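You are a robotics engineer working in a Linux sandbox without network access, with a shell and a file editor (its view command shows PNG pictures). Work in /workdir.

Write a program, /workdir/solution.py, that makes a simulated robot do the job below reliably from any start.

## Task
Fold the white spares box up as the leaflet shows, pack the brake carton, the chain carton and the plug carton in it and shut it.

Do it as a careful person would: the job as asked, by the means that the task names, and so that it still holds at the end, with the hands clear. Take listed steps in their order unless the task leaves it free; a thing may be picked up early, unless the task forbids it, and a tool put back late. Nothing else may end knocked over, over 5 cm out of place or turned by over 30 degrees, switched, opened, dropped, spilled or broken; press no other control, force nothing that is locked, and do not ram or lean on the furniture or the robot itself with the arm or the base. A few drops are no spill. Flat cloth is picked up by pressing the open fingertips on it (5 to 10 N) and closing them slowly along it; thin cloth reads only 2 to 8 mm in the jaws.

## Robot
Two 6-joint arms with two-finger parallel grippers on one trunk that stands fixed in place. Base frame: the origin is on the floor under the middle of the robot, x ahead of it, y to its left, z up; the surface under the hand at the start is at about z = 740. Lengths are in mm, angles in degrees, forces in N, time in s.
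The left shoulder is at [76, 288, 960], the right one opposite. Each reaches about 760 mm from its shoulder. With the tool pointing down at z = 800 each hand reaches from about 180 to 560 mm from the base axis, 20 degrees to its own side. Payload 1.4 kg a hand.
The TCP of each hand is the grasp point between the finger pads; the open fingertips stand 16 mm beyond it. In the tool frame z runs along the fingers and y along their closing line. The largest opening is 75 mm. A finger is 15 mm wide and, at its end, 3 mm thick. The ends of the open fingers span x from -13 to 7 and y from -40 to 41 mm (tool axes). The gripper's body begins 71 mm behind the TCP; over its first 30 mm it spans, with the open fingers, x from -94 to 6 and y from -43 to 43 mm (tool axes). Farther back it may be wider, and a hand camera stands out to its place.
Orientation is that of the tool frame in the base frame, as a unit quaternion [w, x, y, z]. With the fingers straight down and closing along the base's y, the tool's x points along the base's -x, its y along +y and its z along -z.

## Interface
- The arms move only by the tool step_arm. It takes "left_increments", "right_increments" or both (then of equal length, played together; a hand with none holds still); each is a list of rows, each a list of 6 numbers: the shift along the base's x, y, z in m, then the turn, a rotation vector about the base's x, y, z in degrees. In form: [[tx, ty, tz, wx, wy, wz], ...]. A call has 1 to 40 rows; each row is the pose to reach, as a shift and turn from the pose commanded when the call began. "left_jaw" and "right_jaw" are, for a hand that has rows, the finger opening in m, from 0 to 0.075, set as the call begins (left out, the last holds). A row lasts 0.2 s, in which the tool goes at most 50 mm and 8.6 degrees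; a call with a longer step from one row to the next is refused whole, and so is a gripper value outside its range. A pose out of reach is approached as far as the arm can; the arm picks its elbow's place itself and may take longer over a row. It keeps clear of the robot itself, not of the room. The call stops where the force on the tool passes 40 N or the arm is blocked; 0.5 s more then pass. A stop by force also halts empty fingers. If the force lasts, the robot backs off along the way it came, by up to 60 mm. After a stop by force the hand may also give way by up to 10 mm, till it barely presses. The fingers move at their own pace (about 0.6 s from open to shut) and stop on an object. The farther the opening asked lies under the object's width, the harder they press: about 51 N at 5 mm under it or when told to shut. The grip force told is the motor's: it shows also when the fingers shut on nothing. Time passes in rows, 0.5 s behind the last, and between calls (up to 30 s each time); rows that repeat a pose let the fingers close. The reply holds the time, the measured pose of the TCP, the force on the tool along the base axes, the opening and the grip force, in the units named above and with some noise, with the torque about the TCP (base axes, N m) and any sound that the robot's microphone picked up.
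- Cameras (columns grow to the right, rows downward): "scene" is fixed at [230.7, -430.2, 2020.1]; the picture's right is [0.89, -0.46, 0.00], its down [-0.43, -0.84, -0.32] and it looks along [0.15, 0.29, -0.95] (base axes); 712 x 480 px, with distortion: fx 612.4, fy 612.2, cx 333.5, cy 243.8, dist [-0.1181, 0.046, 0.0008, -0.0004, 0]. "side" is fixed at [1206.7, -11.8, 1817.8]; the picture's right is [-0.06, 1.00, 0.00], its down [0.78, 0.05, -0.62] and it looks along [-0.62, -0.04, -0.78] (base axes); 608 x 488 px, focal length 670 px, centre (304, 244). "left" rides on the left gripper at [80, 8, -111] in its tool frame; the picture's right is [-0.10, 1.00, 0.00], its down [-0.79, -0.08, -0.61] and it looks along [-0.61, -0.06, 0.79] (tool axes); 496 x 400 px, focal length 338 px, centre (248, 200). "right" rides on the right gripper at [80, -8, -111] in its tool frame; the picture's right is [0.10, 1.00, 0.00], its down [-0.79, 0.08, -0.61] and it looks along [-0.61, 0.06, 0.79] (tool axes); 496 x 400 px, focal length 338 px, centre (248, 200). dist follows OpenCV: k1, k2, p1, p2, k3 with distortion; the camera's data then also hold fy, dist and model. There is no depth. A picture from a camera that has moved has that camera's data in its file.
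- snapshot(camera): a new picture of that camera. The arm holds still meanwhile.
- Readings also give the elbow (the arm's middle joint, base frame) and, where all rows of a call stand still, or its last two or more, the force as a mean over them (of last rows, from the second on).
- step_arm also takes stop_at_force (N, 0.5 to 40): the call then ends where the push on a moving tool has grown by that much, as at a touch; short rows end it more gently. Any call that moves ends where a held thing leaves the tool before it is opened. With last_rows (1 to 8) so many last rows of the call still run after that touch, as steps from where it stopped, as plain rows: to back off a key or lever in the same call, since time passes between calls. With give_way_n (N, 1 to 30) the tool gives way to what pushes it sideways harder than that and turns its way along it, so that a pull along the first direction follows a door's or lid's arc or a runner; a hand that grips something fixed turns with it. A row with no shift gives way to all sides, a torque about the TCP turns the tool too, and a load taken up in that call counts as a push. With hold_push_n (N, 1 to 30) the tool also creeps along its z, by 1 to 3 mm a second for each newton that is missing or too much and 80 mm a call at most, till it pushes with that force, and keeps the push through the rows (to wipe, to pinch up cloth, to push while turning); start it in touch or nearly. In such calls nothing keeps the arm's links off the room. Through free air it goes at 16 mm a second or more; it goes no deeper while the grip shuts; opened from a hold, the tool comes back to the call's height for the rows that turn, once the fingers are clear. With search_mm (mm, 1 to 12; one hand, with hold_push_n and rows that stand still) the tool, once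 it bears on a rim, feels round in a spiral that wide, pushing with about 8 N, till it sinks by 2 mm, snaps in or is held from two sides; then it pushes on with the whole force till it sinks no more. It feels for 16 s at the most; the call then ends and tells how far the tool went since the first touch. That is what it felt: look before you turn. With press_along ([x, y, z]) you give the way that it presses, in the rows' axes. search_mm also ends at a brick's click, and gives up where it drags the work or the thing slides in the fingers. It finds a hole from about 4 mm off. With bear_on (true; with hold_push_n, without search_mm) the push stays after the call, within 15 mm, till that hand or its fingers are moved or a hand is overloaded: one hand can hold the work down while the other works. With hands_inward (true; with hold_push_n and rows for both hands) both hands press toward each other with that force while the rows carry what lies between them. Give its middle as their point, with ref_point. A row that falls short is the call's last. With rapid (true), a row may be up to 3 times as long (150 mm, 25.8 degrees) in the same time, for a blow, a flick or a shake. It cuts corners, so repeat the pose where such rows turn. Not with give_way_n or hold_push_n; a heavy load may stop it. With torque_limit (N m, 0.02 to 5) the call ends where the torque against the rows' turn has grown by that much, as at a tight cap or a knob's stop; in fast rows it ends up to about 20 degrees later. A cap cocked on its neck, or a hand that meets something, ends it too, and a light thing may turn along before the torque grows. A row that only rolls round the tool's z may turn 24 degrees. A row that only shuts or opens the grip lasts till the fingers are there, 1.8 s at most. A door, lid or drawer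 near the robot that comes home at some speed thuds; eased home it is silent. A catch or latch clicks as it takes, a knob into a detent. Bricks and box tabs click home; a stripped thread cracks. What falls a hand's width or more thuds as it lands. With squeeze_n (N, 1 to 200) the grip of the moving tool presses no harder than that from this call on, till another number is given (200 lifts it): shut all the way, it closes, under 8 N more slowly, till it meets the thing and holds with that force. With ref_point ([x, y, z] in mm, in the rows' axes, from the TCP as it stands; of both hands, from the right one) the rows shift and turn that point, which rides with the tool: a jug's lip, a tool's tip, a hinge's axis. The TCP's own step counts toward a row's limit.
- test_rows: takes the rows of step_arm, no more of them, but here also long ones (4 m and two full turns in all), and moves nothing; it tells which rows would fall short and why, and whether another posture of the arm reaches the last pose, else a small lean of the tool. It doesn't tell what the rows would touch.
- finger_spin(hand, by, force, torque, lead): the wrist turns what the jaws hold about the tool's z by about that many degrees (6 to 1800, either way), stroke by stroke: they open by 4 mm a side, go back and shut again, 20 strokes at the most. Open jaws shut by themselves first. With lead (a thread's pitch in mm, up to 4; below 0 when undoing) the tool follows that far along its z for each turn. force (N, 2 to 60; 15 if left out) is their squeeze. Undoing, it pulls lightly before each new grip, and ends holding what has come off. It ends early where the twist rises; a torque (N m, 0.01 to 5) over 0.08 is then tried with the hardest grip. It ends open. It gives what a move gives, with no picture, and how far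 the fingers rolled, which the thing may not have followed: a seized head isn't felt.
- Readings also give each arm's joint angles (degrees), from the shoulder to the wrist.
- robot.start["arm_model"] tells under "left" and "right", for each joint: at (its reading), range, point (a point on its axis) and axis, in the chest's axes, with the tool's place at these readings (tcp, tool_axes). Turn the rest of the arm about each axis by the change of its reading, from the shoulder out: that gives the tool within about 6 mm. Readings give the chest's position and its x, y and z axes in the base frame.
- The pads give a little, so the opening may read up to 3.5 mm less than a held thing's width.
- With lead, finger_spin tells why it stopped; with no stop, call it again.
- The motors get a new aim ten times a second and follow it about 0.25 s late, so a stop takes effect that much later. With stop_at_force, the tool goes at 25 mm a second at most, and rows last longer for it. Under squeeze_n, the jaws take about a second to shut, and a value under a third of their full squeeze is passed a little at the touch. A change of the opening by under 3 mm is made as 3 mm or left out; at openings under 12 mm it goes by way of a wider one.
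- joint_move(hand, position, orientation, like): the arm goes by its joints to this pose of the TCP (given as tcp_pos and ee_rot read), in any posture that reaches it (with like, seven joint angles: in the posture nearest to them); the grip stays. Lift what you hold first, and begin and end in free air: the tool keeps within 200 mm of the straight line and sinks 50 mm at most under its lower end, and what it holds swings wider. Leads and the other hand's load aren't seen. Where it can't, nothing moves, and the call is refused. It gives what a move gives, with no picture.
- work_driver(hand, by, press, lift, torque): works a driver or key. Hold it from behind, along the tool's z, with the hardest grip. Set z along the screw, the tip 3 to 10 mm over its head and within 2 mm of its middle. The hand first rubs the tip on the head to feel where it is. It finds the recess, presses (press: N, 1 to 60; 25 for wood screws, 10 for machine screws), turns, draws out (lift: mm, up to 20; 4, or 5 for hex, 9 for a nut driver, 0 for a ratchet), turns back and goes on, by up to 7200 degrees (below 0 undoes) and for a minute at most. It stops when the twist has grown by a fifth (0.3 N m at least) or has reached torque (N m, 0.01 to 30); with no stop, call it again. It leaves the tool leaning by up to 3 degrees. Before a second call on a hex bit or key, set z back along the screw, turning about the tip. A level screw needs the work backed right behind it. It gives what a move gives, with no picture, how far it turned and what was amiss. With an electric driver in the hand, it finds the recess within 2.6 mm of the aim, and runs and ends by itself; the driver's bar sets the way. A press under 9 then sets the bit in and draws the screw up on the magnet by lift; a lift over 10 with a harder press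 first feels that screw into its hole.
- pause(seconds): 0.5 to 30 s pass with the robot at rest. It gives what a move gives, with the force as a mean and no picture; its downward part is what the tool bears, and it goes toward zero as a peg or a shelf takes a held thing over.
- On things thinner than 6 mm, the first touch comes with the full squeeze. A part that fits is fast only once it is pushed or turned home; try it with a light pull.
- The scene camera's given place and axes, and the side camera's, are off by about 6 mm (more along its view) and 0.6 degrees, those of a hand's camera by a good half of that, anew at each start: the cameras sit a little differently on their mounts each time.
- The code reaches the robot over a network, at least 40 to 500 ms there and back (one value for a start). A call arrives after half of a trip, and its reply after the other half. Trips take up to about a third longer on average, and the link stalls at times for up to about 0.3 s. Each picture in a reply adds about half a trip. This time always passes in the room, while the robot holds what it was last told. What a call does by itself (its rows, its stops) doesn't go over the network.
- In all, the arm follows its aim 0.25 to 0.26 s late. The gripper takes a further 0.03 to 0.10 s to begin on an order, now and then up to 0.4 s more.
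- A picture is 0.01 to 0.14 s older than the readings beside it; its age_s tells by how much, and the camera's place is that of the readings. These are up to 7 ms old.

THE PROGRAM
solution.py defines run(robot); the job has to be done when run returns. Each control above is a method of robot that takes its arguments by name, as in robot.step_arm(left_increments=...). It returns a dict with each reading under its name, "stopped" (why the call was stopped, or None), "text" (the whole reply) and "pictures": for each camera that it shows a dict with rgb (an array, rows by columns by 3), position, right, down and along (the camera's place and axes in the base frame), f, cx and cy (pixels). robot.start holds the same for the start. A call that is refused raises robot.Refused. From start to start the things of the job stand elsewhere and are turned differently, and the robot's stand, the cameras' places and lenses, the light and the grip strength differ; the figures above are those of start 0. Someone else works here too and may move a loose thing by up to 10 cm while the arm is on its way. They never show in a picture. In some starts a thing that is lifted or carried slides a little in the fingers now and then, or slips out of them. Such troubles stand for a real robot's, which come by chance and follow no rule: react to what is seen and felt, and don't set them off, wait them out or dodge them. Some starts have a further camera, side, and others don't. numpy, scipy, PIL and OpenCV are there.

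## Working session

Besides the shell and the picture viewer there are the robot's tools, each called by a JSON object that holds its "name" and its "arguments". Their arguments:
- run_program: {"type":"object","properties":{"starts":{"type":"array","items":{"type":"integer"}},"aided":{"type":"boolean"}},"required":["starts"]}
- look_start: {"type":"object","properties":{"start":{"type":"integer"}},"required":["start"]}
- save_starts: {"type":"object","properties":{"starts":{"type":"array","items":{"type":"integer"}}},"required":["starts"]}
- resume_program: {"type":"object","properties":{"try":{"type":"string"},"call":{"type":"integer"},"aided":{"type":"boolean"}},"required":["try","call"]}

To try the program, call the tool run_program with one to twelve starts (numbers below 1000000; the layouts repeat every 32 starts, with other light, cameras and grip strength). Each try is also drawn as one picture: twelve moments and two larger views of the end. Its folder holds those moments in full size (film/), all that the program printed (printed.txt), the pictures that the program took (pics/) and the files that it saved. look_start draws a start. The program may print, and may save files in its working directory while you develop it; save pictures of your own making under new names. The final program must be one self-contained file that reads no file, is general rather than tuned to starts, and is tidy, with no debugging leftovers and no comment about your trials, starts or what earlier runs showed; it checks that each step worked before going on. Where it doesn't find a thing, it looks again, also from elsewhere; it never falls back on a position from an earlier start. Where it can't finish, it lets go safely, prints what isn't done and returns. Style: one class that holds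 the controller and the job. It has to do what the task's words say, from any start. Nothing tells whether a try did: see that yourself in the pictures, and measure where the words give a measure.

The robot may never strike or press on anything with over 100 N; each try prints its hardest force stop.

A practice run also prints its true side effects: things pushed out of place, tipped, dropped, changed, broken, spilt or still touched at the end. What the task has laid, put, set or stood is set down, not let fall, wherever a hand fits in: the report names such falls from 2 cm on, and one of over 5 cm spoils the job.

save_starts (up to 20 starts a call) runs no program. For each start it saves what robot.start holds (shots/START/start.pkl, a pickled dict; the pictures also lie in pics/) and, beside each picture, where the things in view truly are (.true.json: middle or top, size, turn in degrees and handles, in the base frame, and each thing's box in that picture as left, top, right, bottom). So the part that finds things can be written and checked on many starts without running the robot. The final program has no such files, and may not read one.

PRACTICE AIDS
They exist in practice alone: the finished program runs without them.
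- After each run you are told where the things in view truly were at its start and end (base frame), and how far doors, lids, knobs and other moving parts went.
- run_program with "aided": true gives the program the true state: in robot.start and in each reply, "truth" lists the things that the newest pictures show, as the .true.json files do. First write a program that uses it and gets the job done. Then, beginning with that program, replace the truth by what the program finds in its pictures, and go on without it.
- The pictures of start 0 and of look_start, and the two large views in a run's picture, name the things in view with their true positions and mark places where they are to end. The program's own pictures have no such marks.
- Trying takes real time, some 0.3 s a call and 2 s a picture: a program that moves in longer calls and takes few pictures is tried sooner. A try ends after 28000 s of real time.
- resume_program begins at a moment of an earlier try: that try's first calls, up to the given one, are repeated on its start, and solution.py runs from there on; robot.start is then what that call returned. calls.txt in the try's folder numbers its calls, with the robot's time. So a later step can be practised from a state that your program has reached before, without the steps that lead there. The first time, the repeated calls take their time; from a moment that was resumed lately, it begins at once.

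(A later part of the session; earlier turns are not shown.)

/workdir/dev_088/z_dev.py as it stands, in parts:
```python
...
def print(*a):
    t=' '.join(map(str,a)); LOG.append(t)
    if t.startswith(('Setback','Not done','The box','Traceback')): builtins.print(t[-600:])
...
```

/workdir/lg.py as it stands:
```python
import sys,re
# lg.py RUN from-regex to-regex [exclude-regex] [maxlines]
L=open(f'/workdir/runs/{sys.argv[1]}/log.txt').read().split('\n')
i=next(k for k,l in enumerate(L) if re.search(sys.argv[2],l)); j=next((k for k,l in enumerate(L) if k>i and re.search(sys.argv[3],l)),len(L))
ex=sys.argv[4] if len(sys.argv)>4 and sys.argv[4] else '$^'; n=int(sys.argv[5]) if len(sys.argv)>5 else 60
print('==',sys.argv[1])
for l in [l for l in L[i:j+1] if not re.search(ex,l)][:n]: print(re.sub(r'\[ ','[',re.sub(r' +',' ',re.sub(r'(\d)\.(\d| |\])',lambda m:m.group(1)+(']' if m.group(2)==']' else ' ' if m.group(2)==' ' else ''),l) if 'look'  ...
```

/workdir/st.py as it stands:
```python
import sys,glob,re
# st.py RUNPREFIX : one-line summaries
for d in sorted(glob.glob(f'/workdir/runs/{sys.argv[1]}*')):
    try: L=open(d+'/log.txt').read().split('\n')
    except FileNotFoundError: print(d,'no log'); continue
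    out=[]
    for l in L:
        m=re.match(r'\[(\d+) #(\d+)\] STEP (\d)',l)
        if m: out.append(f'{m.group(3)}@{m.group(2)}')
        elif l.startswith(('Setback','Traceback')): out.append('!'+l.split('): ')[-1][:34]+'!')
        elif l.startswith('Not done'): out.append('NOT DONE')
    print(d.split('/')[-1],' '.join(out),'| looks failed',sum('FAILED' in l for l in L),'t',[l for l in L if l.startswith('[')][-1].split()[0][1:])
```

{"name": "run_program", "arguments": {"starts": [43,44,45,46,47,48,51,55,56], "aided": true}}

```text
start 43: the program ran to its end; ended at 1144 s after 807 calls; force stops 1, the hardest at 46 N; side effects: none; picture: runs/089_start43/film.png
truly, at the start (base frame, mm): white spares box middle [428.0, 51.0, 741.0], turned -55.0 degrees; brake carton middle [548.0, -276.0, 762.0], turned 86.0 degrees; white spares box inside top [430.0, 52.0, 743.0], turned -55.0 degrees; chain carton middle [464.0, -264.0, 761.0], turned 76.0 degrees; plug carton middle [380.0, -251.0, 763.0], turned 85.0 degrees; white spares box left front ear middle [275.0, 91.0, 741.0], turned to -0.0 degrees (shut 90.0, open 0.0); white spares box wall top middle [323.0, -23.0, 741.0], turned to -0.0 degrees (shut 90.0, open 0.0); white spares box inner wall middle [301.0, -38.0, 741.0], turned to -0.0 degrees (shut 90.0, open 0.0); white spares box front wall middle [346.0, -7.0, 741.0], turned to -0.0 degrees (shut 90.0, open 0.0); white spares box left side middle [359.0, 149.0, 741.0], turned to 0.0 degrees (shut 90.0, open 0.0); white spares box right front ear middle [414.0, -107.0, 741.0], turned to -0.0 degrees (shut 90.0, open 0.0); spares board middle [469.0, -264.0, 746.0], turned 82.0 degrees; white spares box left back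 ear middle [441.0, 207.0, 741.0], turned to 0.0 degrees (shut 90.0, open 0.0); white spares box right side middle [498.0, -48.0, 741.0], turned to 0.0 degrees (shut 90.0, open 0.0); white spares box back wall middle [511.0, 108.0, 741.0], turned to -0.0 degrees (shut 90.0, open 0.0); white spares box right back ear middle [580.0, 9.0, 741.0], turned to 0.0 degrees (shut 90.0, open 0.0)
truly, at the end (base frame, mm): white spares box middle [402.0, 163.0, 741.0], turned 8.0 degrees; brake carton middle [354.0, 162.0, 753.0], turned 97.0 degrees; white spares box inside top [402.0, 165.0, 743.0], turned 8.0 degrees; white spares box left back ear middle [324.0, 227.0, 765.0], turned to 89.5 degrees (shut 90.0, open 0.0); white spares box back wall middle [392.0, 240.0, 766.0], turned to 87.5 degrees (shut 90.0, open 0.0); spares board middle [469.0, -264.0, 746.0], turned 82.0 degrees; white spares box right back ear middle [461.0, 245.0, 766.0], turned to 89.6 degrees (shut 90.0, open 0.0); white spares box lid middle [401.0, 170.0, 787.0], turned to 94.4 degrees (shut 90.0, open 0.0); white spares box left lid wing middle [311.0, 156.0, 769.0], turned to 92.1 degrees (shut 90.0, open 0.0); white spares box left side middle [307.0, 150.0, 766.0], turned to 91.5 degrees (shut 90.0, open 0.0); white spares box right lid wing middle [492.0, 180.0, 769.0], turned to 91.7 degrees (shut 90.0, open 0.0); white spares box right side middle [498.0, 176.0, 766.0], turned to 89.6 degrees (shut 90.0, open 0.0)
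truly, parts that move: white spares box left front ear turns from 90 (shut) to 0 (open) degrees: -0 at the start, -40.4 to 140.6 on the way, 89.6 at the end; white spares box wall top turns from 90 (shut) to 0 (open) degrees: -0 at the start, -0 to 98.1 on the way, 79.4 at the end; white spares box inner wall turns from 90 (shut) to 0 (open) degrees: -0 at the start, -0 to 111 on the way, 99.6 at the end; white spares box front wall turns from 90 (shut) to 0 (open) degrees: -0 at the start, -0.6 to 90.8 on the way, 89.5 at the end; white spares box left side turns from 90 (shut) to 0 (open) degrees: 0 at the start, 0 to 151.2 on the way, 91.5 at the end; white spares box right front ear turns from 90 (shut) to 0 (open) degrees: -0 at the start, -44.2 to 142.5 on the way, 89.6 at the end; white spares box left back ear turns from 90 (shut) to 0 (open) degrees: 0 at the start, -40.9 to 139.6 on the way, 89.5 at the end; white spares box right side turns from 90 (shut) to 0 (open) degrees: 0 at the start, 0 to 152.2 on the way, 89.6 at the end
Setback (side walls up): the left arm met something
The box is folded, packed and shut.

start 44: the program ran to its end; ended at 1202 s after 794 calls; force stops 0; side effects: none; picture: runs/089_start44/film.png
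truly, at the start (base frame, mm): white spares box middle [373.0, 265.0, 741.0], turned -105.0 degrees; brake carton middle [340.0, -69.0, 762.0], turned -99.0 degrees; white spares box inside top [375.0, 265.0, 743.0], turned -105.0 degrees; chain carton middle [423.0, -88.0, 761.0], turned -109.0 degrees; plug carton middle [506.0, -107.0, 763.0], turned -100.0 degrees; white spares box right side middle [342.0, 149.0, 741.0], turned to 0.0 degrees (shut 90.0, open 0.0); white spares box right front ear middle [243.0, 176.0, 741.0], turned to -0.0 degrees (shut 90.0, open 0.0); white spares box front wall middle [276.0, 292.0, 741.0], turned to -0.0 degrees (shut 90.0, open 0.0); white spares box wall top middle [250.0, 299.0, 741.0], turned to -0.0 degrees (shut 90.0, open 0.0); white spares box right back ear middle [438.0, 123.0, 741.0], turned to 0.0 degrees (shut 90.0, open 0.0); white spares box back wall middle [471.0, 239.0, 741.0], turned to -0.0 degrees (shut 90.0, open 0.0); white spares box inner wall middle [224.0, 306.0, 741.0], turned to -0.0 degrees (shut 90.0, open 0.0); white spares box left side middle [405.0, 382.0, 741.0], turned to 0.0 degrees (shut 90.0, open 0.0); white spares box left front ear middle [306.0, 408.0, 741.0], turned to -0.0 degrees (shut 90.0, open 0.0); white spares box left back ear middle [502.0, 355.0, 741.0], turned to 0.0 degrees (shut 90.0, open 0.0); white spares box right lid wing middle [537.0, 106.0, 741.0], turned to 0.0 degrees (shut 90.0, open 0.0)
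truly, at the end (base frame, mm): white spares box middle [402.0, 164.0, 741.0], turned 9.0 degrees; brake carton middle [354.0, 160.0, 753.0], turned -82.0 degrees; white spares box inside top [402.0, 166.0, 743.0], turned 9.0 degrees; chain carton middle [416.0, 168.0, 752.0], turned -82.0 degrees; plug carton middle [459.0, 176.0, 754.0], turned -83.0 degrees; white spares box left back ear middle [323.0, 227.0, 765.0], turned to 89.5 degrees (shut 90.0, open 0.0); white spares box back wall middle [390.0, 241.0, 766.0], turned to 87.5 degrees (shut 90.0, open 0.0); white spares box right back ear middle [460.0, 247.0, 766.0], turned to 89.5 degrees (shut 90.0, open 0.0); white spares box lid middle [401.0, 171.0, 787.0], turned to 94.5 degrees (shut 90.0, open 0.0); white spares box left lid wing middle [311.0, 155.0, 769.0], turned to 93.2 degrees (shut 90.0, open 0.0); white spares box left side middle [307.0, 150.0, 766.0], turned to 91.5 degrees (shut 90.0, open 0.0); orange t-shirt middle [603.0, -302.0, 775.0], its own corners (two of the hem, then the upper outer ends) [[598.0, -383.0, 742.0], [580.0, -307.0, 741.0], [701.0, -286.0, 741.0], [530.0, -363.0, 743.0]], the middle of its top edge [656.0, -210.0, 742.0], 17% lying open; white spares box right lid wing middle [491.0, 183.0, 769.0], turned to 92.6 degrees (shut 90.0, open 0.0); white spares box right side middle [497.0, 179.0, 766.0], turned to 89.6 degrees (shut 90.0, open 0.0)
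truly, parts that move: white spares box right side turns from 90 (shut) to 0 (open) degrees: 0 at the start, 0 to 151.8 on the way, 89.6 at the end; white spares box right front ear turns from 90 (shut) to 0 (open) degrees: -0 at the start, -42.9 to 139.2 on the way, 89.6 at the end; white spares box front wall turns from 90 (shut) to 0 (open) degrees: -0 at the start, -0.2 to 90.8 on the way, 89.5 at the end; white spares box wall top turns from 90 (shut) to 0 (open) degrees: -0 at the start, -0 to 98.2 on the way, 80.8 at the end; white spares box right back ear turns from 90 (shut) to 0 (open) degrees: 0 at the start, -43.4 to 138 on the way, 89.5 at the end; white spares box back wall turns from 90 (shut) to 0 (open) degrees: -0 at the start, -1.4 to 90.6 on the way, 87.5 at the end; white spares box inner wall turns from 90 (shut) to 0 (open) degrees: -0 at the start, -0 to 110.4 on the way, 98.3 at the end; white spares box left side turns from 90 (shut) to 0 (open) degrees: 0 at the start, 0 to 152.6 on the way, 91.5 at the end
Setback (cartons packed): the box has been moved
The box is folded, packed and shut.

start 45: the program ran to its end; ended at 1008 s after 731 calls; force stops 0; side effects: none; picture: runs/089_start45/film.png
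truly, at the start (base frame, mm): white spares box middle [397.0, 111.0, 741.0], turned -88.0 degrees; brake carton middle [489.0, -150.0, 762.0], turned 101.0 degrees; white spares box inside top [399.0, 111.0, 743.0], turned -88.0 degrees; chain carton middle [405.0, -161.0, 761.0], turned 91.0 degrees; plug carton middle [321.0, -171.0, 763.0], turned 100.0 degrees; white spares box wall top middle [269.0, 105.0, 741.0], turned to -0.0 degrees (shut 90.0, open 0.0); white spares box inner wall middle [242.0, 104.0, 741.0], turned to -0.0 degrees (shut 90.0, open 0.0); white spares box front wall middle [296.0, 106.0, 741.0], turned to -0.0 degrees (shut 90.0, open 0.0); white spares box right front ear middle [300.0, -14.0, 741.0], turned to -0.0 degrees (shut 90.0, open 0.0); spares board middle [410.0, -160.0, 746.0], turned 97.0 degrees; white spares box left front ear middle [289.0, 227.0, 741.0], turned to -0.0 degrees (shut 90.0, open 0.0); white spares box right side middle [402.0, -10.0, 741.0], turned to 0.0 degrees (shut 90.0, open 0.0); white spares box left side middle [392.0, 231.0, 741.0], turned to 0.0 degrees (shut 90.0, open 0.0); white spares box back wall middle [498.0, 115.0, 741.0], turned to -0.0 degrees (shut 90.0, open 0.0); white spares box right back ear middle [502.0, -5.0, 741.0], turned to 0.0 degrees (shut 90.0, open 0.0); white spares box left back ear middle [492.0, 235.0, 741.0], turned to 0.0 degrees (shut 90.0, open 0.0)
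truly, at the end (base frame, mm): white spares box middle [405.0, 156.0, 741.0], turned 9.0 degrees; brake carton middle [357.0, 160.0, 753.0], turned 98.0 degrees; white spares box inside top [405.0, 157.0, 743.0], turned 9.0 degrees; chain carton middle [413.0, 164.0, 752.0], turned 99.0 degrees; plug carton middle [462.0, 172.0, 754.0], turned 99.0 degrees; white spares box lid flap middle [396.0, 215.0, 929.0], turned to 47.7 degrees (shut 90.0, open 0.0); white spares box lid middle [391.0, 246.0, 849.0], turned to 50.7 degrees (shut 90.0, open 0.0); white spares box left lid wing middle [304.0, 213.0, 848.0], turned to 92.7 degrees (shut 90.0, open 0.0); white spares box right lid wing middle [484.0, 243.0, 848.0], turned to 91.1 degrees (shut 90.0, open 0.0); white spares box back wall middle [391.0, 246.0, 760.0], turned to 51.3 degrees (shut 90.0, open 0.0); white spares box left back ear middle [325.0, 217.0, 765.0], turned to 88.3 degrees (shut 90.0, open 0.0); white spares box right back ear middle [462.0, 241.0, 766.0], turned to 86.2 degrees (shut 90.0, open 0.0); spares board middle [410.0, -160.0, 746.0], turned 97.0 degrees; white spares box left side middle [311.0, 140.0, 766.0], turned to 91.5 degrees (shut 90.0, open 0.0); white spares box right side middle [501.0, 171.0, 766.0], turned to 88.9 degrees (shut 90.0, open 0.0)
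truly, parts that move: white spares box wall top turns from 90 (shut) to 0 (open) degrees: -0 at the start, -0 to 98.4 on the way, 81 at the end; white spares box inner wall turns from 90 (shut) to 0 (open) degrees: -0 at the start, -0 to 110 on the way, 98 at the end; white spares box front wall turns from 90 (shut) to 0 (open) degrees: -0 at the start, -0.4 to 90.6 on the way, 89.5 at the end; white spares box right front ear turns from 90 (shut) to 0 (open) degrees: -0 at the start, -44.1 to 145.2 on the way, 89.6 at the end; white spares box left front ear turns from 90 (shut) to 0 (open) degrees: -0 at the start, -43.7 to 142.5 on the way, 89.6 at the end; white spares box right side turns from 90 (shut) to 0 (open) degrees: 0 at the start, 0 to 152.2 on the way, 88.9 at the end; white spares box left side turns from 90 (shut) to 0 (open) degrees: 0 at the start, 0 to 152.1 on the way, 91.5 at the end; white spares box back wall turns from 90 (shut) to 0 (open) degrees: -0 at the start, -1.4 to 90.5 on the way, 51.3 at the end
The box is folded, packed and shut.

start 46: the program ran to its end; ended at 1146 s after 781 calls; force stops 0; side effects: none; picture: runs/089_start46/film.png
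truly, at the start (base frame, mm): white spares box middle [390.0, 134.0, 741.0], turned -60.0 degrees; brake carton middle [452.0, -107.0, 762.0], turned 125.0 degrees; white spares box inside top [392.0, 135.0, 743.0], turned -60.0 degrees; chain carton middle [379.0, -150.0, 761.0], turned 115.0 degrees; plug carton middle [306.0, -194.0, 763.0], turned 124.0 degrees; white spares box front wall middle [303.0, 84.0, 741.0], turned to -0.0 degrees (shut 90.0, open 0.0); white spares box wall top middle [279.0, 70.0, 741.0], turned to -0.0 degrees (shut 90.0, open 0.0); white spares box left front ear middle [241.0, 188.0, 741.0], turned to -0.0 degrees (shut 90.0, open 0.0); white spares box inner wall middle [255.0, 57.0, 741.0], turned to 0.0 degrees (shut 90.0, open 0.0); white spares box left side middle [330.0, 239.0, 741.0], turned to 0.0 degrees (shut 90.0, open 0.0); white spares box right front ear middle [361.0, -22.0, 741.0], turned to -0.0 degrees (shut 90.0, open 0.0); white spares box back wall middle [478.0, 184.0, 741.0], turned to -0.0 degrees (shut 90.0, open 0.0); white spares box right side middle [450.0, 29.0, 741.0], turned to 0.0 degrees (shut 90.0, open 0.0); white spares box left back ear middle [418.0, 288.0, 741.0], turned to 0.0 degrees (shut 90.0, open 0.0); white spares box right back ear middle [537.0, 79.0, 741.0], turned to 0.0 degrees (shut 90.0, open 0.0); white spares box lid middle [561.0, 231.0, 741.0], turned to 0.0 degrees (shut 90.0, open 0.0)
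truly, at the end (base frame, mm): white spares box middle [405.0, 170.0, 741.0], turned 9.0 degrees; brake carton middle [356.0, 170.0, 753.0], turned -82.0 degrees; white spares box inside top [405.0, 172.0, 743.0], turned 9.0 degrees; chain carton middle [415.0, 183.0, 752.0], turned 98.0 degrees; plug carton middle [464.0, 180.0, 754.0], turned -82.0 degrees; white spares box left back ear middle [326.0, 233.0, 765.0], turned to 89.5 degrees (shut 90.0, open 0.0); white spares box back wall middle [394.0, 247.0, 766.0], turned to 88.2 degrees (shut 90.0, open 0.0); white spares box right back ear middle [463.0, 253.0, 766.0], turned to 89.4 degrees (shut 90.0, open 0.0); white spares box lid middle [404.0, 177.0, 789.0], turned to 91.8 degrees (shut 90.0, open 0.0); white spares box left lid wing middle [315.0, 160.0, 771.0], turned to 92.3 degrees (shut 90.0, open 0.0); spares board middle [384.0, -148.0, 746.0], turned 121.0 degrees; white spares box left side middle [311.0, 156.0, 766.0], turned to 91.5 degrees (shut 90.0, open 0.0); white spares box right lid wing middle [495.0, 187.0, 771.0], turned to 93.4 degrees (shut 90.0, open 0.0); white spares box right side middle [501.0, 185.0, 766.0], turned to 89.2 degrees (shut 90.0, open 0.0)
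truly, parts that move: white spares box front wall turns from 90 (shut) to 0 (open) degrees: -0 at the start, -0.1 to 90.6 on the way, 89.5 at the end; white spares box wall top turns from 90 (shut) to 0 (open) degrees: -0 at the start, -0 to 98.5 on the way, 80.1 at the end; white spares box left front ear turns from 90 (shut) to 0 (open) degrees: -0 at the start, -39.8 to 147.2 on the way, 89.6 at the end; white spares box inner wall turns from 90 (shut) to 0 (open) degrees: 0 at the start, 0 to 110.9 on the way, 98.9 at the end; white spares box left side turns from 90 (shut) to 0 (open) degrees: 0 at the start, 0 to 151 on the way, 91.5 at the end; white spares box right front ear turns from 90 (shut) to 0 (open) degrees: -0 at the start, -42.5 to 147 on the way, 89.6 at the end; white spares box back wall turns from 90 (shut) to 0 (open) degrees: -0 at the start, -1.3 to 90.5 on the way, 88.2 at the end; white spares box right side turns from 90 (shut) to 0 (open) degrees: 0 at the start, 0 to 151.7 on the way, 89.2 at the end
Setback (back ears in): the box has been moved
The box is folded, packed and shut.

start 47: the program ran to its end; ended at 1053 s after 730 calls; force stops 0; side effects: none; picture: runs/089_start47/film.png
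truly, at the start (base frame, mm): white spares box middle [362.0, 111.0, 741.0], turned -99.0 degrees; brake carton middle [515.0, -139.0, 762.0], turned 180.0 degrees; white spares box inside top [363.0, 111.0, 743.0], turned -99.0 degrees; chain carton middle [509.0, -224.0, 761.0], turned 170.0 degrees; plug carton middle [503.0, -309.0, 763.0], turned 179.0 degrees; white spares box right front ear middle [242.0, 8.0, 741.0], turned to -0.0 degrees (shut 90.0, open 0.0); white spares box right side middle [343.0, -8.0, 741.0], turned to 0.0 degrees (shut 90.0, open 0.0); white spares box front wall middle [262.0, 127.0, 741.0], turned to -0.0 degrees (shut 90.0, open 0.0); white spares box wall top middle [235.0, 131.0, 741.0], turned to -0.0 degrees (shut 90.0, open 0.0); white spares box inner wall middle [208.0, 135.0, 741.0], turned to -0.0 degrees (shut 90.0, open 0.0); white spares box right back ear middle [442.0, -23.0, 741.0], turned to 0.0 degrees (shut 90.0, open 0.0); white spares box back wall middle [461.0, 96.0, 741.0], turned to -0.0 degrees (shut 90.0, open 0.0); white spares box left front ear middle [279.0, 246.0, 741.0], turned to -0.0 degrees (shut 90.0, open 0.0); white spares box left side middle [380.0, 230.0, 741.0], turned to 0.0 degrees (shut 90.0, open 0.0); white spares box left back ear middle [479.0, 215.0, 741.0], turned to 0.0 degrees (shut 90.0, open 0.0); white spares box right lid wing middle [542.0, -28.0, 741.0], turned to 0.0 degrees (shut 90.0, open 0.0)
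truly, at the end (base frame, mm): white spares box middle [401.0, 162.0, 741.0], turned 8.0 degrees; brake carton middle [354.0, 160.0, 753.0], turned -82.0 degrees; white spares box inside top [401.0, 163.0, 743.0], turned 8.0 degrees; chain carton middle [413.0, 168.0, 752.0], turned -81.0 degrees; plug carton middle [460.0, 172.0, 754.0], turned -82.0 degrees; white spares box left back ear middle [323.0, 225.0, 765.0], turned to 89.5 degrees (shut 90.0, open 0.0); white spares box back wall middle [391.0, 238.0, 766.0], turned to 88.2 degrees (shut 90.0, open 0.0); white spares box right back ear middle [461.0, 244.0, 766.0], turned to 89.4 degrees (shut 90.0, open 0.0); white spares box lid middle [400.0, 168.0, 790.0], turned to 91.6 degrees (shut 90.0, open 0.0); white spares box left lid wing middle [311.0, 153.0, 771.0], turned to 93.7 degrees (shut 90.0, open 0.0); white spares box left side middle [306.0, 149.0, 766.0], turned to 91.5 degrees (shut 90.0, open 0.0); spares board middle [509.0, -219.0, 746.0], turned 176.0 degrees; white spares box right lid wing middle [491.0, 177.0, 771.0], turned to 92.5 degrees (shut 90.0, open 0.0); white spares box right side middle [497.0, 175.0, 766.0], turned to 89.1 degrees (shut 90.0, open 0.0)
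truly, parts that move: white spares box right front ear turns from 90 (shut) to 0 (open) degrees: -0 at the start, -42.2 to 145.8 on the way, 89.6 at the end; white spares box right side turns from 90 (shut) to 0 (open) degrees: 0 at the start, 0 to 151.7 on the way, 89.1 at the end; white spares box front wall turns from 90 (shut) to 0 (open) degrees: -0 at the start, -0.1 to 90.6 on the way, 89.5 at the end; white spares box wall top turns from 90 (shut) to 0 (open) degrees: -0 at the start, -0 to 98.6 on the way, 80.5 at the end; white spares box inner wall turns from 90 (shut) to 0 (open) degrees: -0 at the start, -0 to 110.1 on the way, 98.5 at the end; white spares box right back ear turns from 90 (shut) to 0 (open) degrees: 0 at the start, -42.7 to 138.5 on the way, 89.4 at the end; white spares box back wall turns from 90 (shut) to 0 (open) degrees: -0 at the start, -1.3 to 90.6 on the way, 88.2 at the end; white spares box left front ear turns from 90 (shut) to 0 (open) degrees: -0 at the start, -41.5 to 144.4 on the way, 89.6 at the end
Setback (back wall up): the side wall slipped from the hand
The box is folded, packed and shut.

start 48: the program ran to its end; ended at 1870 s after 1135 calls; force stops 0; side effects: none; picture: runs/089_start48/film.png
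truly, at the start (base frame, mm): white spares box middle [354.0, 87.0, 741.0], turned -120.0 degrees; brake carton middle [367.0, -193.0, 762.0], turned -145.0 degrees; white spares box inside top [355.0, 86.0, 743.0], turned -120.0 degrees; chain carton middle [410.0, -266.0, 761.0], turned -155.0 degrees; plug carton middle [454.0, -339.0, 763.0], turned -146.0 degrees; spares board middle [408.0, -262.0, 746.0], turned -149.0 degrees; white spares box right front ear middle [205.0, 34.0, 741.0], turned to -0.0 degrees (shut 90.0, open 0.0); white spares box front wall middle [266.0, 137.0, 741.0], turned to -0.0 degrees (shut 90.0, open 0.0); white spares box right side middle [293.0, -17.0, 741.0], turned to 0.0 degrees (shut 90.0, open 0.0); white spares box right lid wing middle [471.0, -108.0, 741.0], turned to 0.0 degrees (shut 90.0, open 0.0); white spares box wall top middle [243.0, 151.0, 741.0], turned to -0.0 degrees (shut 90.0, open 0.0); white spares box inner wall middle [220.0, 165.0, 741.0], turned to 0.0 degrees (shut 90.0, open 0.0); white spares box right back ear middle [380.0, -68.0, 741.0], turned to 0.0 degrees (shut 90.0, open 0.0); white spares box back wall middle [441.0, 36.0, 741.0], turned to -0.0 degrees (shut 90.0, open 0.0); white spares box left front ear middle [326.0, 243.0, 741.0], turned to -0.0 degrees (shut 90.0, open 0.0); white spares box left side middle [414.0, 191.0, 741.0], turned to 0.0 degrees (shut 90.0, open 0.0)
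truly, at the end (base frame, mm): white spares box middle [378.0, 136.0, 741.0], turned -20.0 degrees; brake carton middle [331.0, 160.0, 753.0], turned -110.0 degrees; white spares box inside top [378.0, 138.0, 743.0], turned -20.0 degrees; chain carton middle [391.0, 142.0, 752.0], turned -109.0 degrees; plug carton middle [424.0, 84.0, 779.0], turned -114.0 degrees; white spares box left lid wing middle [350.0, 329.0, 821.0], turned to 92.8 degrees (shut 90.0, open 0.0); white spares box lid flap middle [459.0, 362.0, 860.0], turned to 58.8 degrees (shut 90.0, open 0.0); white spares box lid middle [438.0, 305.0, 804.0], turned to -0.6 degrees (shut 90.0, open 0.0); spares board middle [408.0, -262.0, 746.0], turned -149.0 degrees; white spares box left back ear middle [338.0, 230.0, 765.0], turned to 87.2 degrees (shut 90.0, open 0.0); white spares box right lid wing middle [521.0, 268.0, 821.0], turned to 93.4 degrees (shut 90.0, open 0.0); white spares box back wall middle [411.0, 228.0, 754.0], turned to 31.6 degrees (shut 90.0, open 0.0); white spares box left side middle [287.0, 169.0, 766.0], turned to 91.3 degrees (shut 90.0, open 0.0); white spares box right back ear middle [470.0, 185.0, 766.0], turned to 83.1 degrees (shut 90.0, open 0.0); orange t-shirt middle [653.0, -402.0, 775.0], its own corners (two of the hem, then the upper outer ends) [[648.0, -483.0, 742.0], [630.0, -407.0, 741.0], [751.0, -386.0, 741.0], [580.0, -463.0, 743.0]], the middle of its top edge [706.0, -311.0, 742.0], 17% lying open
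truly, parts that move: white spares box right front ear turns from 90 (shut) to 0 (open) degrees: -0 at the start, -43.7 to 145.8 on the way, 89.6 at the end; white spares box front wall turns from 90 (shut) to 0 (open) degrees: -0 at the start, -0.3 to 90.6 on the way, 89.5 at the end; white spares box right side turns from 90 (shut) to 0 (open) degrees: 0 at the start, 0 to 152 on the way, 88.8 at the end; white spares box right lid wing turns from 90 (shut) to 0 (open) degrees: 0 at the start, -0.7 to 158.2 on the way, 93.4 at the end; white spares box wall top turns from 90 (shut) to 0 (open) degrees: -0 at the start, -0 to 98.4 on the way, 81.9 at the end; white spares box inner wall turns from 90 (shut) to 0 (open) degrees: 0 at the start, 0 to 110.6 on the way, 97.2 at the end; white spares box right back ear turns from 90 (shut) to 0 (open) degrees: 0 at the start, -44.2 to 139.1 on the way, 83.1 at the end; white spares box back wall turns from 90 (shut) to 0 (open) degrees: -0 at the start, -1.3 to 84.3 on the way, 31.6 at the end
Setback (cartons packed): the plug carton is not in the box
Setback (cartons packed): the plug carton is not in the box
Setback (cartons packed): the plug carton is not to be seen
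Setback (cartons packed): the plug carton is not in the box
Setback (cartons packed): the plug carton is not in the box
Setback (cartons packed): the plug carton is not in the box
Not done: cartons packed, lid shut.

start 51: the program ran to its end; ended at 1092 s after 781 calls; force stops 0; side effects: none; picture: runs/089_start51/film.png
truly, at the start (base frame, mm): white spares box middle [306.0, 228.0, 741.0], turned -55.0 degrees; brake carton middle [346.0, -90.0, 762.0], turned -89.0 degrees; white spares box inside top [307.0, 229.0, 743.0], turned -55.0 degrees; chain carton middle [431.0, -96.0, 761.0], turned -99.0 degrees; plug carton middle [516.0, -101.0, 763.0], turned -90.0 degrees; white spares box right side middle [376.0, 130.0, 741.0], turned to 0.0 degrees (shut 90.0, open 0.0); white spares box right back ear middle [457.0, 188.0, 741.0], turned to 0.0 degrees (shut 90.0, open 0.0); white spares box back wall middle [388.0, 286.0, 741.0], turned to -0.0 degrees (shut 90.0, open 0.0); white spares box right front ear middle [292.0, 70.0, 741.0], turned to -0.0 degrees (shut 90.0, open 0.0); white spares box front wall middle [224.0, 170.0, 741.0], turned to -0.0 degrees (shut 90.0, open 0.0); white spares box wall top middle [201.0, 154.0, 741.0], turned to -0.0 degrees (shut 90.0, open 0.0); white spares box inner wall middle [179.0, 138.0, 741.0], turned to -0.0 degrees (shut 90.0, open 0.0); white spares box left side middle [236.0, 326.0, 741.0], turned to 0.0 degrees (shut 90.0, open 0.0); white spares box right lid wing middle [532.0, 253.0, 741.0], turned to 0.0 degrees (shut 90.0, open 0.0); white spares box lid middle [466.0, 341.0, 741.0], turned to 0.0 degrees (shut 90.0, open 0.0); white spares box left back ear middle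 [318.0, 384.0, 741.0], turned to 0.0 degrees (shut 90.0, open 0.0)
truly, at the end (base frame, mm): white spares box middle [400.0, 160.0, 741.0], turned 7.0 degrees; brake carton middle [352.0, 163.0, 753.0], turned -83.0 degrees; white spares box inside top [400.0, 161.0, 743.0], turned 7.0 degrees; chain carton middle [411.0, 173.0, 752.0], turned -83.0 degrees; plug carton middle [459.0, 180.0, 754.0], turned -83.0 degrees; white spares box left back ear middle [323.0, 224.0, 765.0], turned to 89.5 degrees (shut 90.0, open 0.0); white spares box back wall middle [390.0, 237.0, 766.0], turned to 87.3 degrees (shut 90.0, open 0.0); white spares box right back ear middle [460.0, 242.0, 766.0], turned to 89.4 degrees (shut 90.0, open 0.0); white spares box lid middle [400.0, 167.0, 790.0], turned to 92.3 degrees (shut 90.0, open 0.0); white spares box left lid wing middle [309.0, 152.0, 772.0], turned to 92.4 degrees (shut 90.0, open 0.0); white spares box left side middle [305.0, 147.0, 766.0], turned to 91.5 degrees (shut 90.0, open 0.0); orange t-shirt middle [603.0, -302.0, 775.0], its own corners (two of the hem, then the upper outer ends) [[598.0, -383.0, 742.0], [580.0, -307.0, 741.0], [701.0, -286.0, 741.0], [530.0, -363.0, 743.0]], the middle of its top edge [656.0, -211.0, 742.0], 17% lying open; white spares box right lid wing middle [490.0, 175.0, 772.0], turned to 92.9 degrees (shut 90.0, open 0.0); white spares box right side middle [497.0, 172.0, 766.0], turned to 89.2 degrees (shut 90.0, open 0.0)
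truly, parts that move: white spares box right side turns from 90 (shut) to 0 (open) degrees: 0 at the start, 0 to 152.3 on the way, 89.2 at the end; white spares box right back ear turns from 90 (shut) to 0 (open) degrees: 0 at the start, -45.1 to 139.2 on the way, 89.4 at the end; white spares box back wall turns from 90 (shut) to 0 (open) degrees: -0 at the start, -1.6 to 90.5 on the way, 87.3 at the end; white spares box right front ear turns from 90 (shut) to 0 (open) degrees: -0 at the start, -44.6 to 141.6 on the way, 89.6 at the end; white spares box front wall turns from 90 (shut) to 0 (open) degrees: -0 at the start, -0.5 to 90.7 on the way, 89.5 at the end; white spares box wall top turns from 90 (shut) to 0 (open) degrees: -0 at the start, -0 to 98.5 on the way, 81.5 at the end; white spares box inner wall turns from 90 (shut) to 0 (open) degrees: -0 at the start, -0 to 109.7 on the way, 97.5 at the end; white spares box left side turns from 90 (shut) to 0 (open) degrees: 0 at the start, 0 to 151.7 on the way, 91.5 at the end
Setback (front wall rolled in): the box has been moved
The box is folded, packed and shut.

start 55: the program ran to its end; ended at 1036 s after 756 calls; force stops 0; side effects: none; picture: runs/089_start55/film.png
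truly, at the start (base frame, mm): white spares box middle [452.0, 261.0, 741.0], turned -88.0 degrees; brake carton middle [493.0, -104.0, 762.0], turned 102.0 degrees; white spares box inside top [453.0, 261.0, 743.0], turned -88.0 degrees; chain carton middle [408.0, -116.0, 761.0], turned 92.0 degrees; plug carton middle [324.0, -128.0, 763.0], turned 101.0 degrees; white spares box front wall middle [351.0, 258.0, 741.0], turned to -0.0 degrees (shut 90.0, open 0.0); white spares box wall top middle [324.0, 257.0, 741.0], turned to -0.0 degrees (shut 90.0, open 0.0); white spares box inner wall middle [297.0, 256.0, 741.0], turned to 0.0 degrees (shut 90.0, open 0.0); white spares box right front ear middle [354.0, 137.0, 741.0], turned to -0.0 degrees (shut 90.0, open 0.0); white spares box right side middle [456.0, 141.0, 741.0], turned to 0.0 degrees (shut 90.0, open 0.0); white spares box left front ear middle [345.0, 378.0, 741.0], turned to -0.0 degrees (shut 90.0, open 0.0); white spares box left side middle [448.0, 382.0, 741.0], turned to 0.0 degrees (shut 90.0, open 0.0); white spares box back wall middle [553.0, 265.0, 741.0], turned to -0.0 degrees (shut 90.0, open 0.0); white spares box right back ear middle [556.0, 144.0, 741.0], turned to 0.0 degrees (shut 90.0, open 0.0); white spares box left back ear middle [548.0, 385.0, 741.0], turned to 0.0 degrees (shut 90.0, open 0.0); white spares box lid middle [648.0, 268.0, 741.0], turned to 0.0 degrees (shut 90.0, open 0.0)
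truly, at the end (base frame, mm): white spares box middle [402.0, 162.0, 741.0], turned 8.0 degrees; brake carton middle [353.0, 161.0, 753.0], turned 98.0 degrees; white spares box inside top [402.0, 164.0, 743.0], turned 8.0 degrees; chain carton middle [411.0, 170.0, 752.0], turned 98.0 degrees; plug carton middle [460.0, 180.0, 754.0], turned 98.0 degrees; white spares box left back ear middle [324.0, 226.0, 765.0], turned to 89.5 degrees (shut 90.0, open 0.0); white spares box back wall middle [392.0, 239.0, 766.0], turned to 87.5 degrees (shut 90.0, open 0.0); white spares box right back ear middle [461.0, 245.0, 766.0], turned to 89.4 degrees (shut 90.0, open 0.0); white spares box lid middle [401.0, 169.0, 789.0], turned to 93.0 degrees (shut 90.0, open 0.0); white spares box left lid wing middle [311.0, 154.0, 771.0], turned to 92.6 degrees (shut 90.0, open 0.0); white spares box left side middle [307.0, 149.0, 766.0], turned to 91.5 degrees (shut 90.0, open 0.0); white spares box right lid wing middle [492.0, 179.0, 771.0], turned to 92.4 degrees (shut 90.0, open 0.0); spares board middle [413.0, -115.0, 746.0], turned 98.0 degrees; white spares box right side middle [498.0, 176.0, 766.0], turned to 89.3 degrees (shut 90.0, open 0.0)
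truly, parts that move: white spares box front wall turns from 90 (shut) to 0 (open) degrees: -0 at the start, -0.5 to 90.7 on the way, 89.5 at the end; white spares box wall top turns from 90 (shut) to 0 (open) degrees: -0 at the start, -0 to 98.5 on the way, 80.1 at the end; white spares box inner wall turns from 90 (shut) to 0 (open) degrees: 0 at the start, 0 to 109.8 on the way, 98.9 at the end; white spares box right front ear turns from 90 (shut) to 0 (open) degrees: -0 at the start, -46 to 147.6 on the way, 89.6 at the end; white spares box right side turns from 90 (shut) to 0 (open) degrees: 0 at the start, 0 to 152.7 on the way, 89.3 at the end; white spares box left front ear turns from 90 (shut) to 0 (open) degrees: -0 at the start, -40.9 to 142.3 on the way, 89.6 at the end; white spares box left side turns from 90 (shut) to 0 (open) degrees: 0 at the start, 0 to 151.3 on the way, 91.5 at the end; white spares box back wall turns from 90 (shut) to 0 (open) degrees: -0 at the start, -1.3 to 90.5 on the way, 87.5 at the end
Setback (wings and flap folded): the box slipped from the hand
The box is folded, packed and shut.

start 56: the program ran to its end; ended at 1105 s after 835 calls; force stops 0; side effects: none; picture: runs/089_start56/film.png
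truly, at the start (base frame, mm): white spares box middle [459.0, 226.0, 741.0], turned -64.0 degrees; brake carton middle [388.0, -139.0, 762.0], turned -98.0 degrees; white spares box inside top [461.0, 227.0, 743.0], turned -64.0 degrees; chain carton middle [472.0, -156.0, 761.0], turned -108.0 degrees; plug carton middle [555.0, -173.0, 763.0], turned -99.0 degrees; white spares box inner wall middle [319.0, 159.0, 741.0], turned to -0.0 degrees (shut 90.0, open 0.0); white spares box wall top middle [344.0, 171.0, 741.0], turned to -0.0 degrees (shut 90.0, open 0.0); white spares box front wall middle [368.0, 183.0, 741.0], turned to -0.0 degrees (shut 90.0, open 0.0); white spares box left front ear middle [314.0, 291.0, 741.0], turned to -0.0 degrees (shut 90.0, open 0.0); white spares box right front ear middle [419.0, 73.0, 741.0], turned to -0.0 degrees (shut 90.0, open 0.0); white spares box left side middle [407.0, 335.0, 741.0], turned to 0.0 degrees (shut 90.0, open 0.0); white spares box right side middle [511.0, 118.0, 741.0], turned to 0.0 degrees (shut 90.0, open 0.0); white spares box back wall middle [550.0, 270.0, 741.0], turned to -0.0 degrees (shut 90.0, open 0.0); white spares box left back ear middle [497.0, 378.0, 741.0], turned to 0.0 degrees (shut 90.0, open 0.0); white spares box right back ear middle [602.0, 161.0, 741.0], turned to 0.0 degrees (shut 90.0, open 0.0); spares board middle [467.0, -155.0, 746.0], turned -102.0 degrees
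truly, at the end (base frame, mm): white spares box middle [402.0, 157.0, 741.0], turned 8.0 degrees; brake carton middle [353.0, 156.0, 753.0], turned -82.0 degrees; white spares box inside top [401.0, 159.0, 743.0], turned 8.0 degrees; chain carton middle [411.0, 169.0, 752.0], turned -82.0 degrees; plug carton middle [457.0, 175.0, 754.0], turned -83.0 degrees; white spares box left back ear middle [323.0, 221.0, 765.0], turned to 89.5 degrees (shut 90.0, open 0.0); white spares box back wall middle [391.0, 234.0, 766.0], turned to 87.4 degrees (shut 90.0, open 0.0); white spares box right back ear middle [461.0, 240.0, 766.0], turned to 89.4 degrees (shut 90.0, open 0.0); white spares box lid middle [401.0, 165.0, 789.0], turned to 92.7 degrees (shut 90.0, open 0.0); white spares box left lid wing middle [311.0, 149.0, 771.0], turned to 93.3 degrees (shut 90.0, open 0.0); white spares box left side middle [307.0, 145.0, 766.0], turned to 91.5 degrees (shut 90.0, open 0.0); spares board middle [467.0, -155.0, 746.0], turned -102.0 degrees; white spares box right lid wing middle [491.0, 174.0, 771.0], turned to 92.5 degrees (shut 90.0, open 0.0); white spares box right side middle [498.0, 171.0, 766.0], turned to 89.2 degrees (shut 90.0, open 0.0)
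truly, parts that move: white spares box inner wall turns from 90 (shut) to 0 (open) degrees: -0 at the start, -0 to 109.7 on the way, 98.6 at the end; white spares box wall top turns from 90 (shut) to 0 (open) degrees: -0 at the start, -0 to 98.3 on the way, 80.4 at the end; white spares box front wall turns from 90 (shut) to 0 (open) degrees: -0 at the start, -0.7 to 90.8 on the way, 89.5 at the end; white spares box left front ear turns from 90 (shut) to 0 (open) degrees: -0 at the start, -42 to 146.6 on the way, 89.6 at the end; white spares box right front ear turns from 90 (shut) to 0 (open) degrees: -0 at the start, -40.8 to 138.9 on the way, 89.6 at the end; white spares box left side turns from 90 (shut) to 0 (open) degrees: 0 at the start, 0 to 151.6 on the way, 91.5 at the end; white spares box right side turns from 90 (shut) to 0 (open) degrees: 0 at the start, 0 to 151.3 on the way, 89.2 at the end; white spares box back wall turns from 90 (shut) to 0 (open) degrees: -0 at the start, -1.3 to 90.5 on the way, 87.4 at the end
The box is folded, packed and shut.
```

```bash
cd /workdir; python3 st.py 089; echo; python3 lg.py 089_start45 "STEP 7" "zzzz" | cut -c1-200 | tail -70
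```

```text
089_start43 0@10 !the left arm met something! 0@42 1@220 2@321 3@401 4@464 5@485 6@630 7@743 | looks failed 2 t 1127
089_start44 0@10 1@173 2@276 3@351 4@414 5@476 6@624 !the box has been moved! 5@683 6@683 7@730 | looks failed 4 t 1185
089_start45 0@10 1@185 2@286 3@362 4@427 5@450 6@602 7@679 | looks failed 2 t 992
089_start46 0@10 1@189 2@292 3@370 !the box has been moved! 0@386 1@386 2@386 3@386 4@445 5@466 6@619 7@717 | looks failed 2 t 1128
089_start47 0@10 1@148 2@252 3@328 4@391 !the side wall slipped from the han! 0@419 1@419 2@419 3@419 4@419 5@433 6@586 7@664 | looks failed 2 t 1036
089_start48 0@10 1@163 2@263 3@338 4@402 5@424 6@577 !the plug carton is not in the box! 5@742 6@742 !the plug carton is not in the box! 5@832 6@832 !the plug carton is not to be seen! 5@868 6@868 !the plug carton is not in the box! 5@958 6@958 !the plug carton is not in the box! 5@1048 6@1048 !the plug carton is not in the box! NOT DONE | looks failed 1 t 1858
089_start51 0@10 1@203 2@305 !the box has been moved! 0@359 1@359 2@359 3@398 4@463 5@486 6@637 7@717 | looks failed 3 t 1075
089_start55 0@10 1@175 2@276 3@352 4@414 5@435 !the box slipped from the hand! 0@515 1@515 2@515 3@515 4@515 5@515 6@614 7@691 | looks failed 1 t 1019
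089_start56 0@10 1@230 2@332 3@407 4@473 5@496 6@688 7@769 | looks failed 1 t 1088

== 089_start45
[930 #679] STEP 7: 
 #682 glance r 105/01 off[-0 -2 -0]
[938 #685] held: r tip[-14 -74 34 ] F[0 3 2] w9 iw=99 box(380, 136, -19, 0)
[944 #689] carried [400 165 8]: r tip[-14 -74 38] F[0 0 0] w9 iw=100 box(403, 159, 8, 1)
 #690 left hand SHORT: row 9 (row 9: the arm would meet the other arm; short by 27 mm and 6 degrees)
 #691 look l 104/0.75 moved[1.5 0.4 0.1] 
[954 #693] lid up: l tip[-12 78 168] F[2 1 -1] w74 wt=81 lid=6
[955 #694] steer: l tip[-11 65 156] F[1 2 3] w74 bw=90 lid=8
[956 #695] steer: r tip[-13 -67 33] F[-8 -6 2] w9 box(406, 163, 8, 0)
[958 #696] steer: l tip[-11 58 122] F[0 2 2] w74 lbe=90 lid=18
[959 #697] steer: r tip[-13 -67 33] F[3 4 4] w9 
[960 #698] steer: l tip[-10 53 101] F[0 0 4] w74 rbe=90 lid=28
[961 #699] steer: r tip[-14 -67 33] F[5 4 6] w9 
[962 #700] steer: l tip[-10 54 99] F[0 2 4] w74 
[962 #701] steer: r tip[-15 -59 31] F[5 4 -2] w18 iw=98
[963 #702] steer: l tip[-10 52 99] F[1 2 2] w74 lid=30
[965 #703] steer: r tip[-15 -53 41] F[4 3 -1] w26 
[966 #704] steer: l tip[-11 49 97] F[0 2 3] w74 lid=34
[967 #705] steer: r tip[-13 -59 50 ] F[0 0 1] w26 
[968 #706] steer: l tip[-11 39 89] F[0 3 4] w74 lid=47
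[970 #707] steer: r tip[-11 -63 53] F[2 -1 0] w26 box(406, 164, 8, 0)
[971 #708] steer: l tip[-11 27 81] F[-3 2 3] w74 lid=59
[972 #709] steer: r tip[-13 -63 54] F[2 0 -3] w26 
[972 #710] steer: l tip[-11 18 81 ] F[-1 1 2] w74 lid=64
[973 #711] steer: r tip[-14 -64 54] F[3 0 -2] w26 
[974 #712] steer: l tip[-11 15 77] F[-1 4 6] w74 lid=67
[975 #713] steer: r tip[-14 -64 54] F[-5 -4 0] w26 
[976 #714] INJECT tuck_flap: flap=54
[984 #718] steer: l tip[-11 11 57] F[0 3 7] w74 lid=83 flap=53 box(407, 160, 8, 0)
[985 #719] steer: l tip[-11 11 54] F[-1 5 12] w75 lid=85
[986 #720] steer: l tip[-11 10 54] F[0 5 16] w75 
[992 #721] pressed: l tip[-11 10 54] F[0 5 13] w75 box(407, 159, 8, 0)
 #725 look l 109/0.69 moved[2.9 -5.9 1.1] rbe=83±3(89) bw=72±3(68) lid=95±6(58) flap=90±6(48)
The box is folded, packed and shut.
```

```bash
cd /workdir; python3 lg.py 089_start48 "INJECT" "zzzz" | cut -c1-200 | head -60; ls runs/089_start48/pics | tail -5
```

```text
== 089_start48
[1030 #642] INJECT lay_carton: 
[1042 #646] lost: r tip[87 -58 78] F[0 0 0] w0 
[1042 #646] over slot 60 lean 25: r tip[87 -58 78] F[0 0 0] w0 
[1043 #647] placed False: 
[1090 #676] plug carton [448 92 743 ] 59 (0, 20, 0) -> None: 
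[1091 #677] placed None: 
[1128 #700] plug carton [487 96 740 ] 70 (0, 30, 0) -> None: 
[1130 #701] placed None: 
[1155 #716] plug carton [466 109 743 ] -7 (0, 30, 0) -> None: 
[1156 #717] placed None: 
[1182 #732] plug carton [464 103 743 ] 162 (180, 40, 0) -> None: 
[1184 #733] placed None: 
Setback (cartons packed): the plug carton is not in the box
[1195 #740] located [381.7 138.7 -20.3] 163/0.91: 
 #742 look l 112/0.75 moved[-2.1 -1.7 0.3] 
[1200 #742] STEP 5: 
[1200 #742] STEP 6: 
[1227 #758] plug carton [462 100 743 ] 156 (180, 20, 8) -> None: 
[1228 #759] placed None: 
[1254 #774] plug carton [468 109 743 ] -3 (0, 30, 0) -> None: 
[1255 #775] placed None: 
[1281 #790] plug carton [469 108 743 ] 174 (180, 30, 0) -> None: 
[1282 #791] placed None: 
[1308 #806] plug carton [458 93 743 ] -40 (0, 20, 8) -> None: 
[1310 #807] placed None: 
[1336 #822] plug carton [463 97 743 ] 156 (180, 40, 0) -> None: 
[1337 #823] placed None: 
Setback (cartons packed): the plug carton is not in the box
[1348 #830] located [381.6 138.7 -20.3] 165/0.92: 
 #832 look l 117/0.77 moved[-1.7 -2. 0.3] 
[1354 #832] STEP 5: 
[1354 #832] STEP 6: 
Setback (cartons packed): the plug carton is not to be seen
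[1411 #866] located [381.5 138.7 -20.3] 165/0.92: 
 #868 look l 109/0.73 moved[-1.9 -1.9 0.2] 
[1416 #868] STEP 5: 
[1416 #868] STEP 6: 
[1443 #884] plug carton [470 112 743 ] 179 (180, 30, 0) -> None: 
[1444 #885] placed None: 
[1470 #900] plug carton [469 107 743 ] 172 (180, 30, 0) -> None: 
[1471 #901] placed None: 
[1497 #916] plug carton [469 115 743 ] 7 (0, 30, 0) -> None: 
[1498 #917] placed None: 
[1524 #932] plug carton [469 110 743 ] -4 (0, 30, 0) -> None: 
[1526 #933] placed None: 
[1551 #948] plug carton [469 114 743 ] 7 (0, 30, 0) -> None: 
[1553 #949] placed None: 
Setback (cartons packed): the plug carton is not in the box
[1564 #956] located [381.5 138.7 -20.3] 166/0.93: 
 #958 look l 117/0.78 moved[-1.5 -1.3 0.2] 
[1569 #958] STEP 5: 
[1569 #958] STEP 6: 
[1596 #974] plug carton [466 99 743 ] 161 (180, 40, 0) -> None: 
[1598 #975] placed None: 
[1623 #990] plug carton [463 95 743 ] 155 (180, 40, 0) -> None: box(378, 136, -20, 0)
[1624 #991] placed None: 
[1650 #1006] plug carton [464 95 743 ] 155 (180, 40, 0) -> None: 
[1651 #1007] placed None: 
[1677 #1022] plug carton [470 107 743 ] -5 (0, 30, 0) -> None: 
994_right.png
996_right.json
996_right.png
998_right.json
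998_right.png
```

```bash
cd /workdir; ls runs/089_start45/ | tail -8; python3 - <<'EOF'
import cv2,numpy as np,glob
a=cv2.imread('runs/089_start45/look725.png'); 
f=sorted(glob.glob('runs/089_start44/look*.png'))[-1]; b=cv2.imread(f); print(f)
p=sorted(glob.glob('runs/089_start48/pics/*.png'),key=lambda s:int(s.split('/')[-1].split('_')[0])); print([x.split('/')[-1] for x in p if 640<int(x.split('/')[-1].split('_')[0])<735])
cv2.imwrite('/tmp/a.png',np.hstack([a,b]))
EOF
ls runs/089_start45/film | tail -4
```

```text
view601.pkl
view609.pkl
view624.pkl
view647.pkl
view671.pkl
view682.pkl
view691.pkl
view725.pkl
runs/089_start44/look788.png
['642_scene.png', '644_right.png', '647_right.png', '656_right.png', '663_right.png', '665_scene.png', '667_right.png', '670_right.png', '679_right.png', '686_right.png', '688_scene.png', '690_right.png', '693_right.png', '704_scene.png', '706_right.png', '708_right.png', '710_right.png', '712_right.png', '714_right.png', '716_right.png', '718_right.png', '720_right.png', '722_right.png', '724_right.png', '726_right.png', '728_right.png', '731_right.png', '734_scene.png']
08_668s.png
09_781s.png
10_899s.png
11_1008s.png
```

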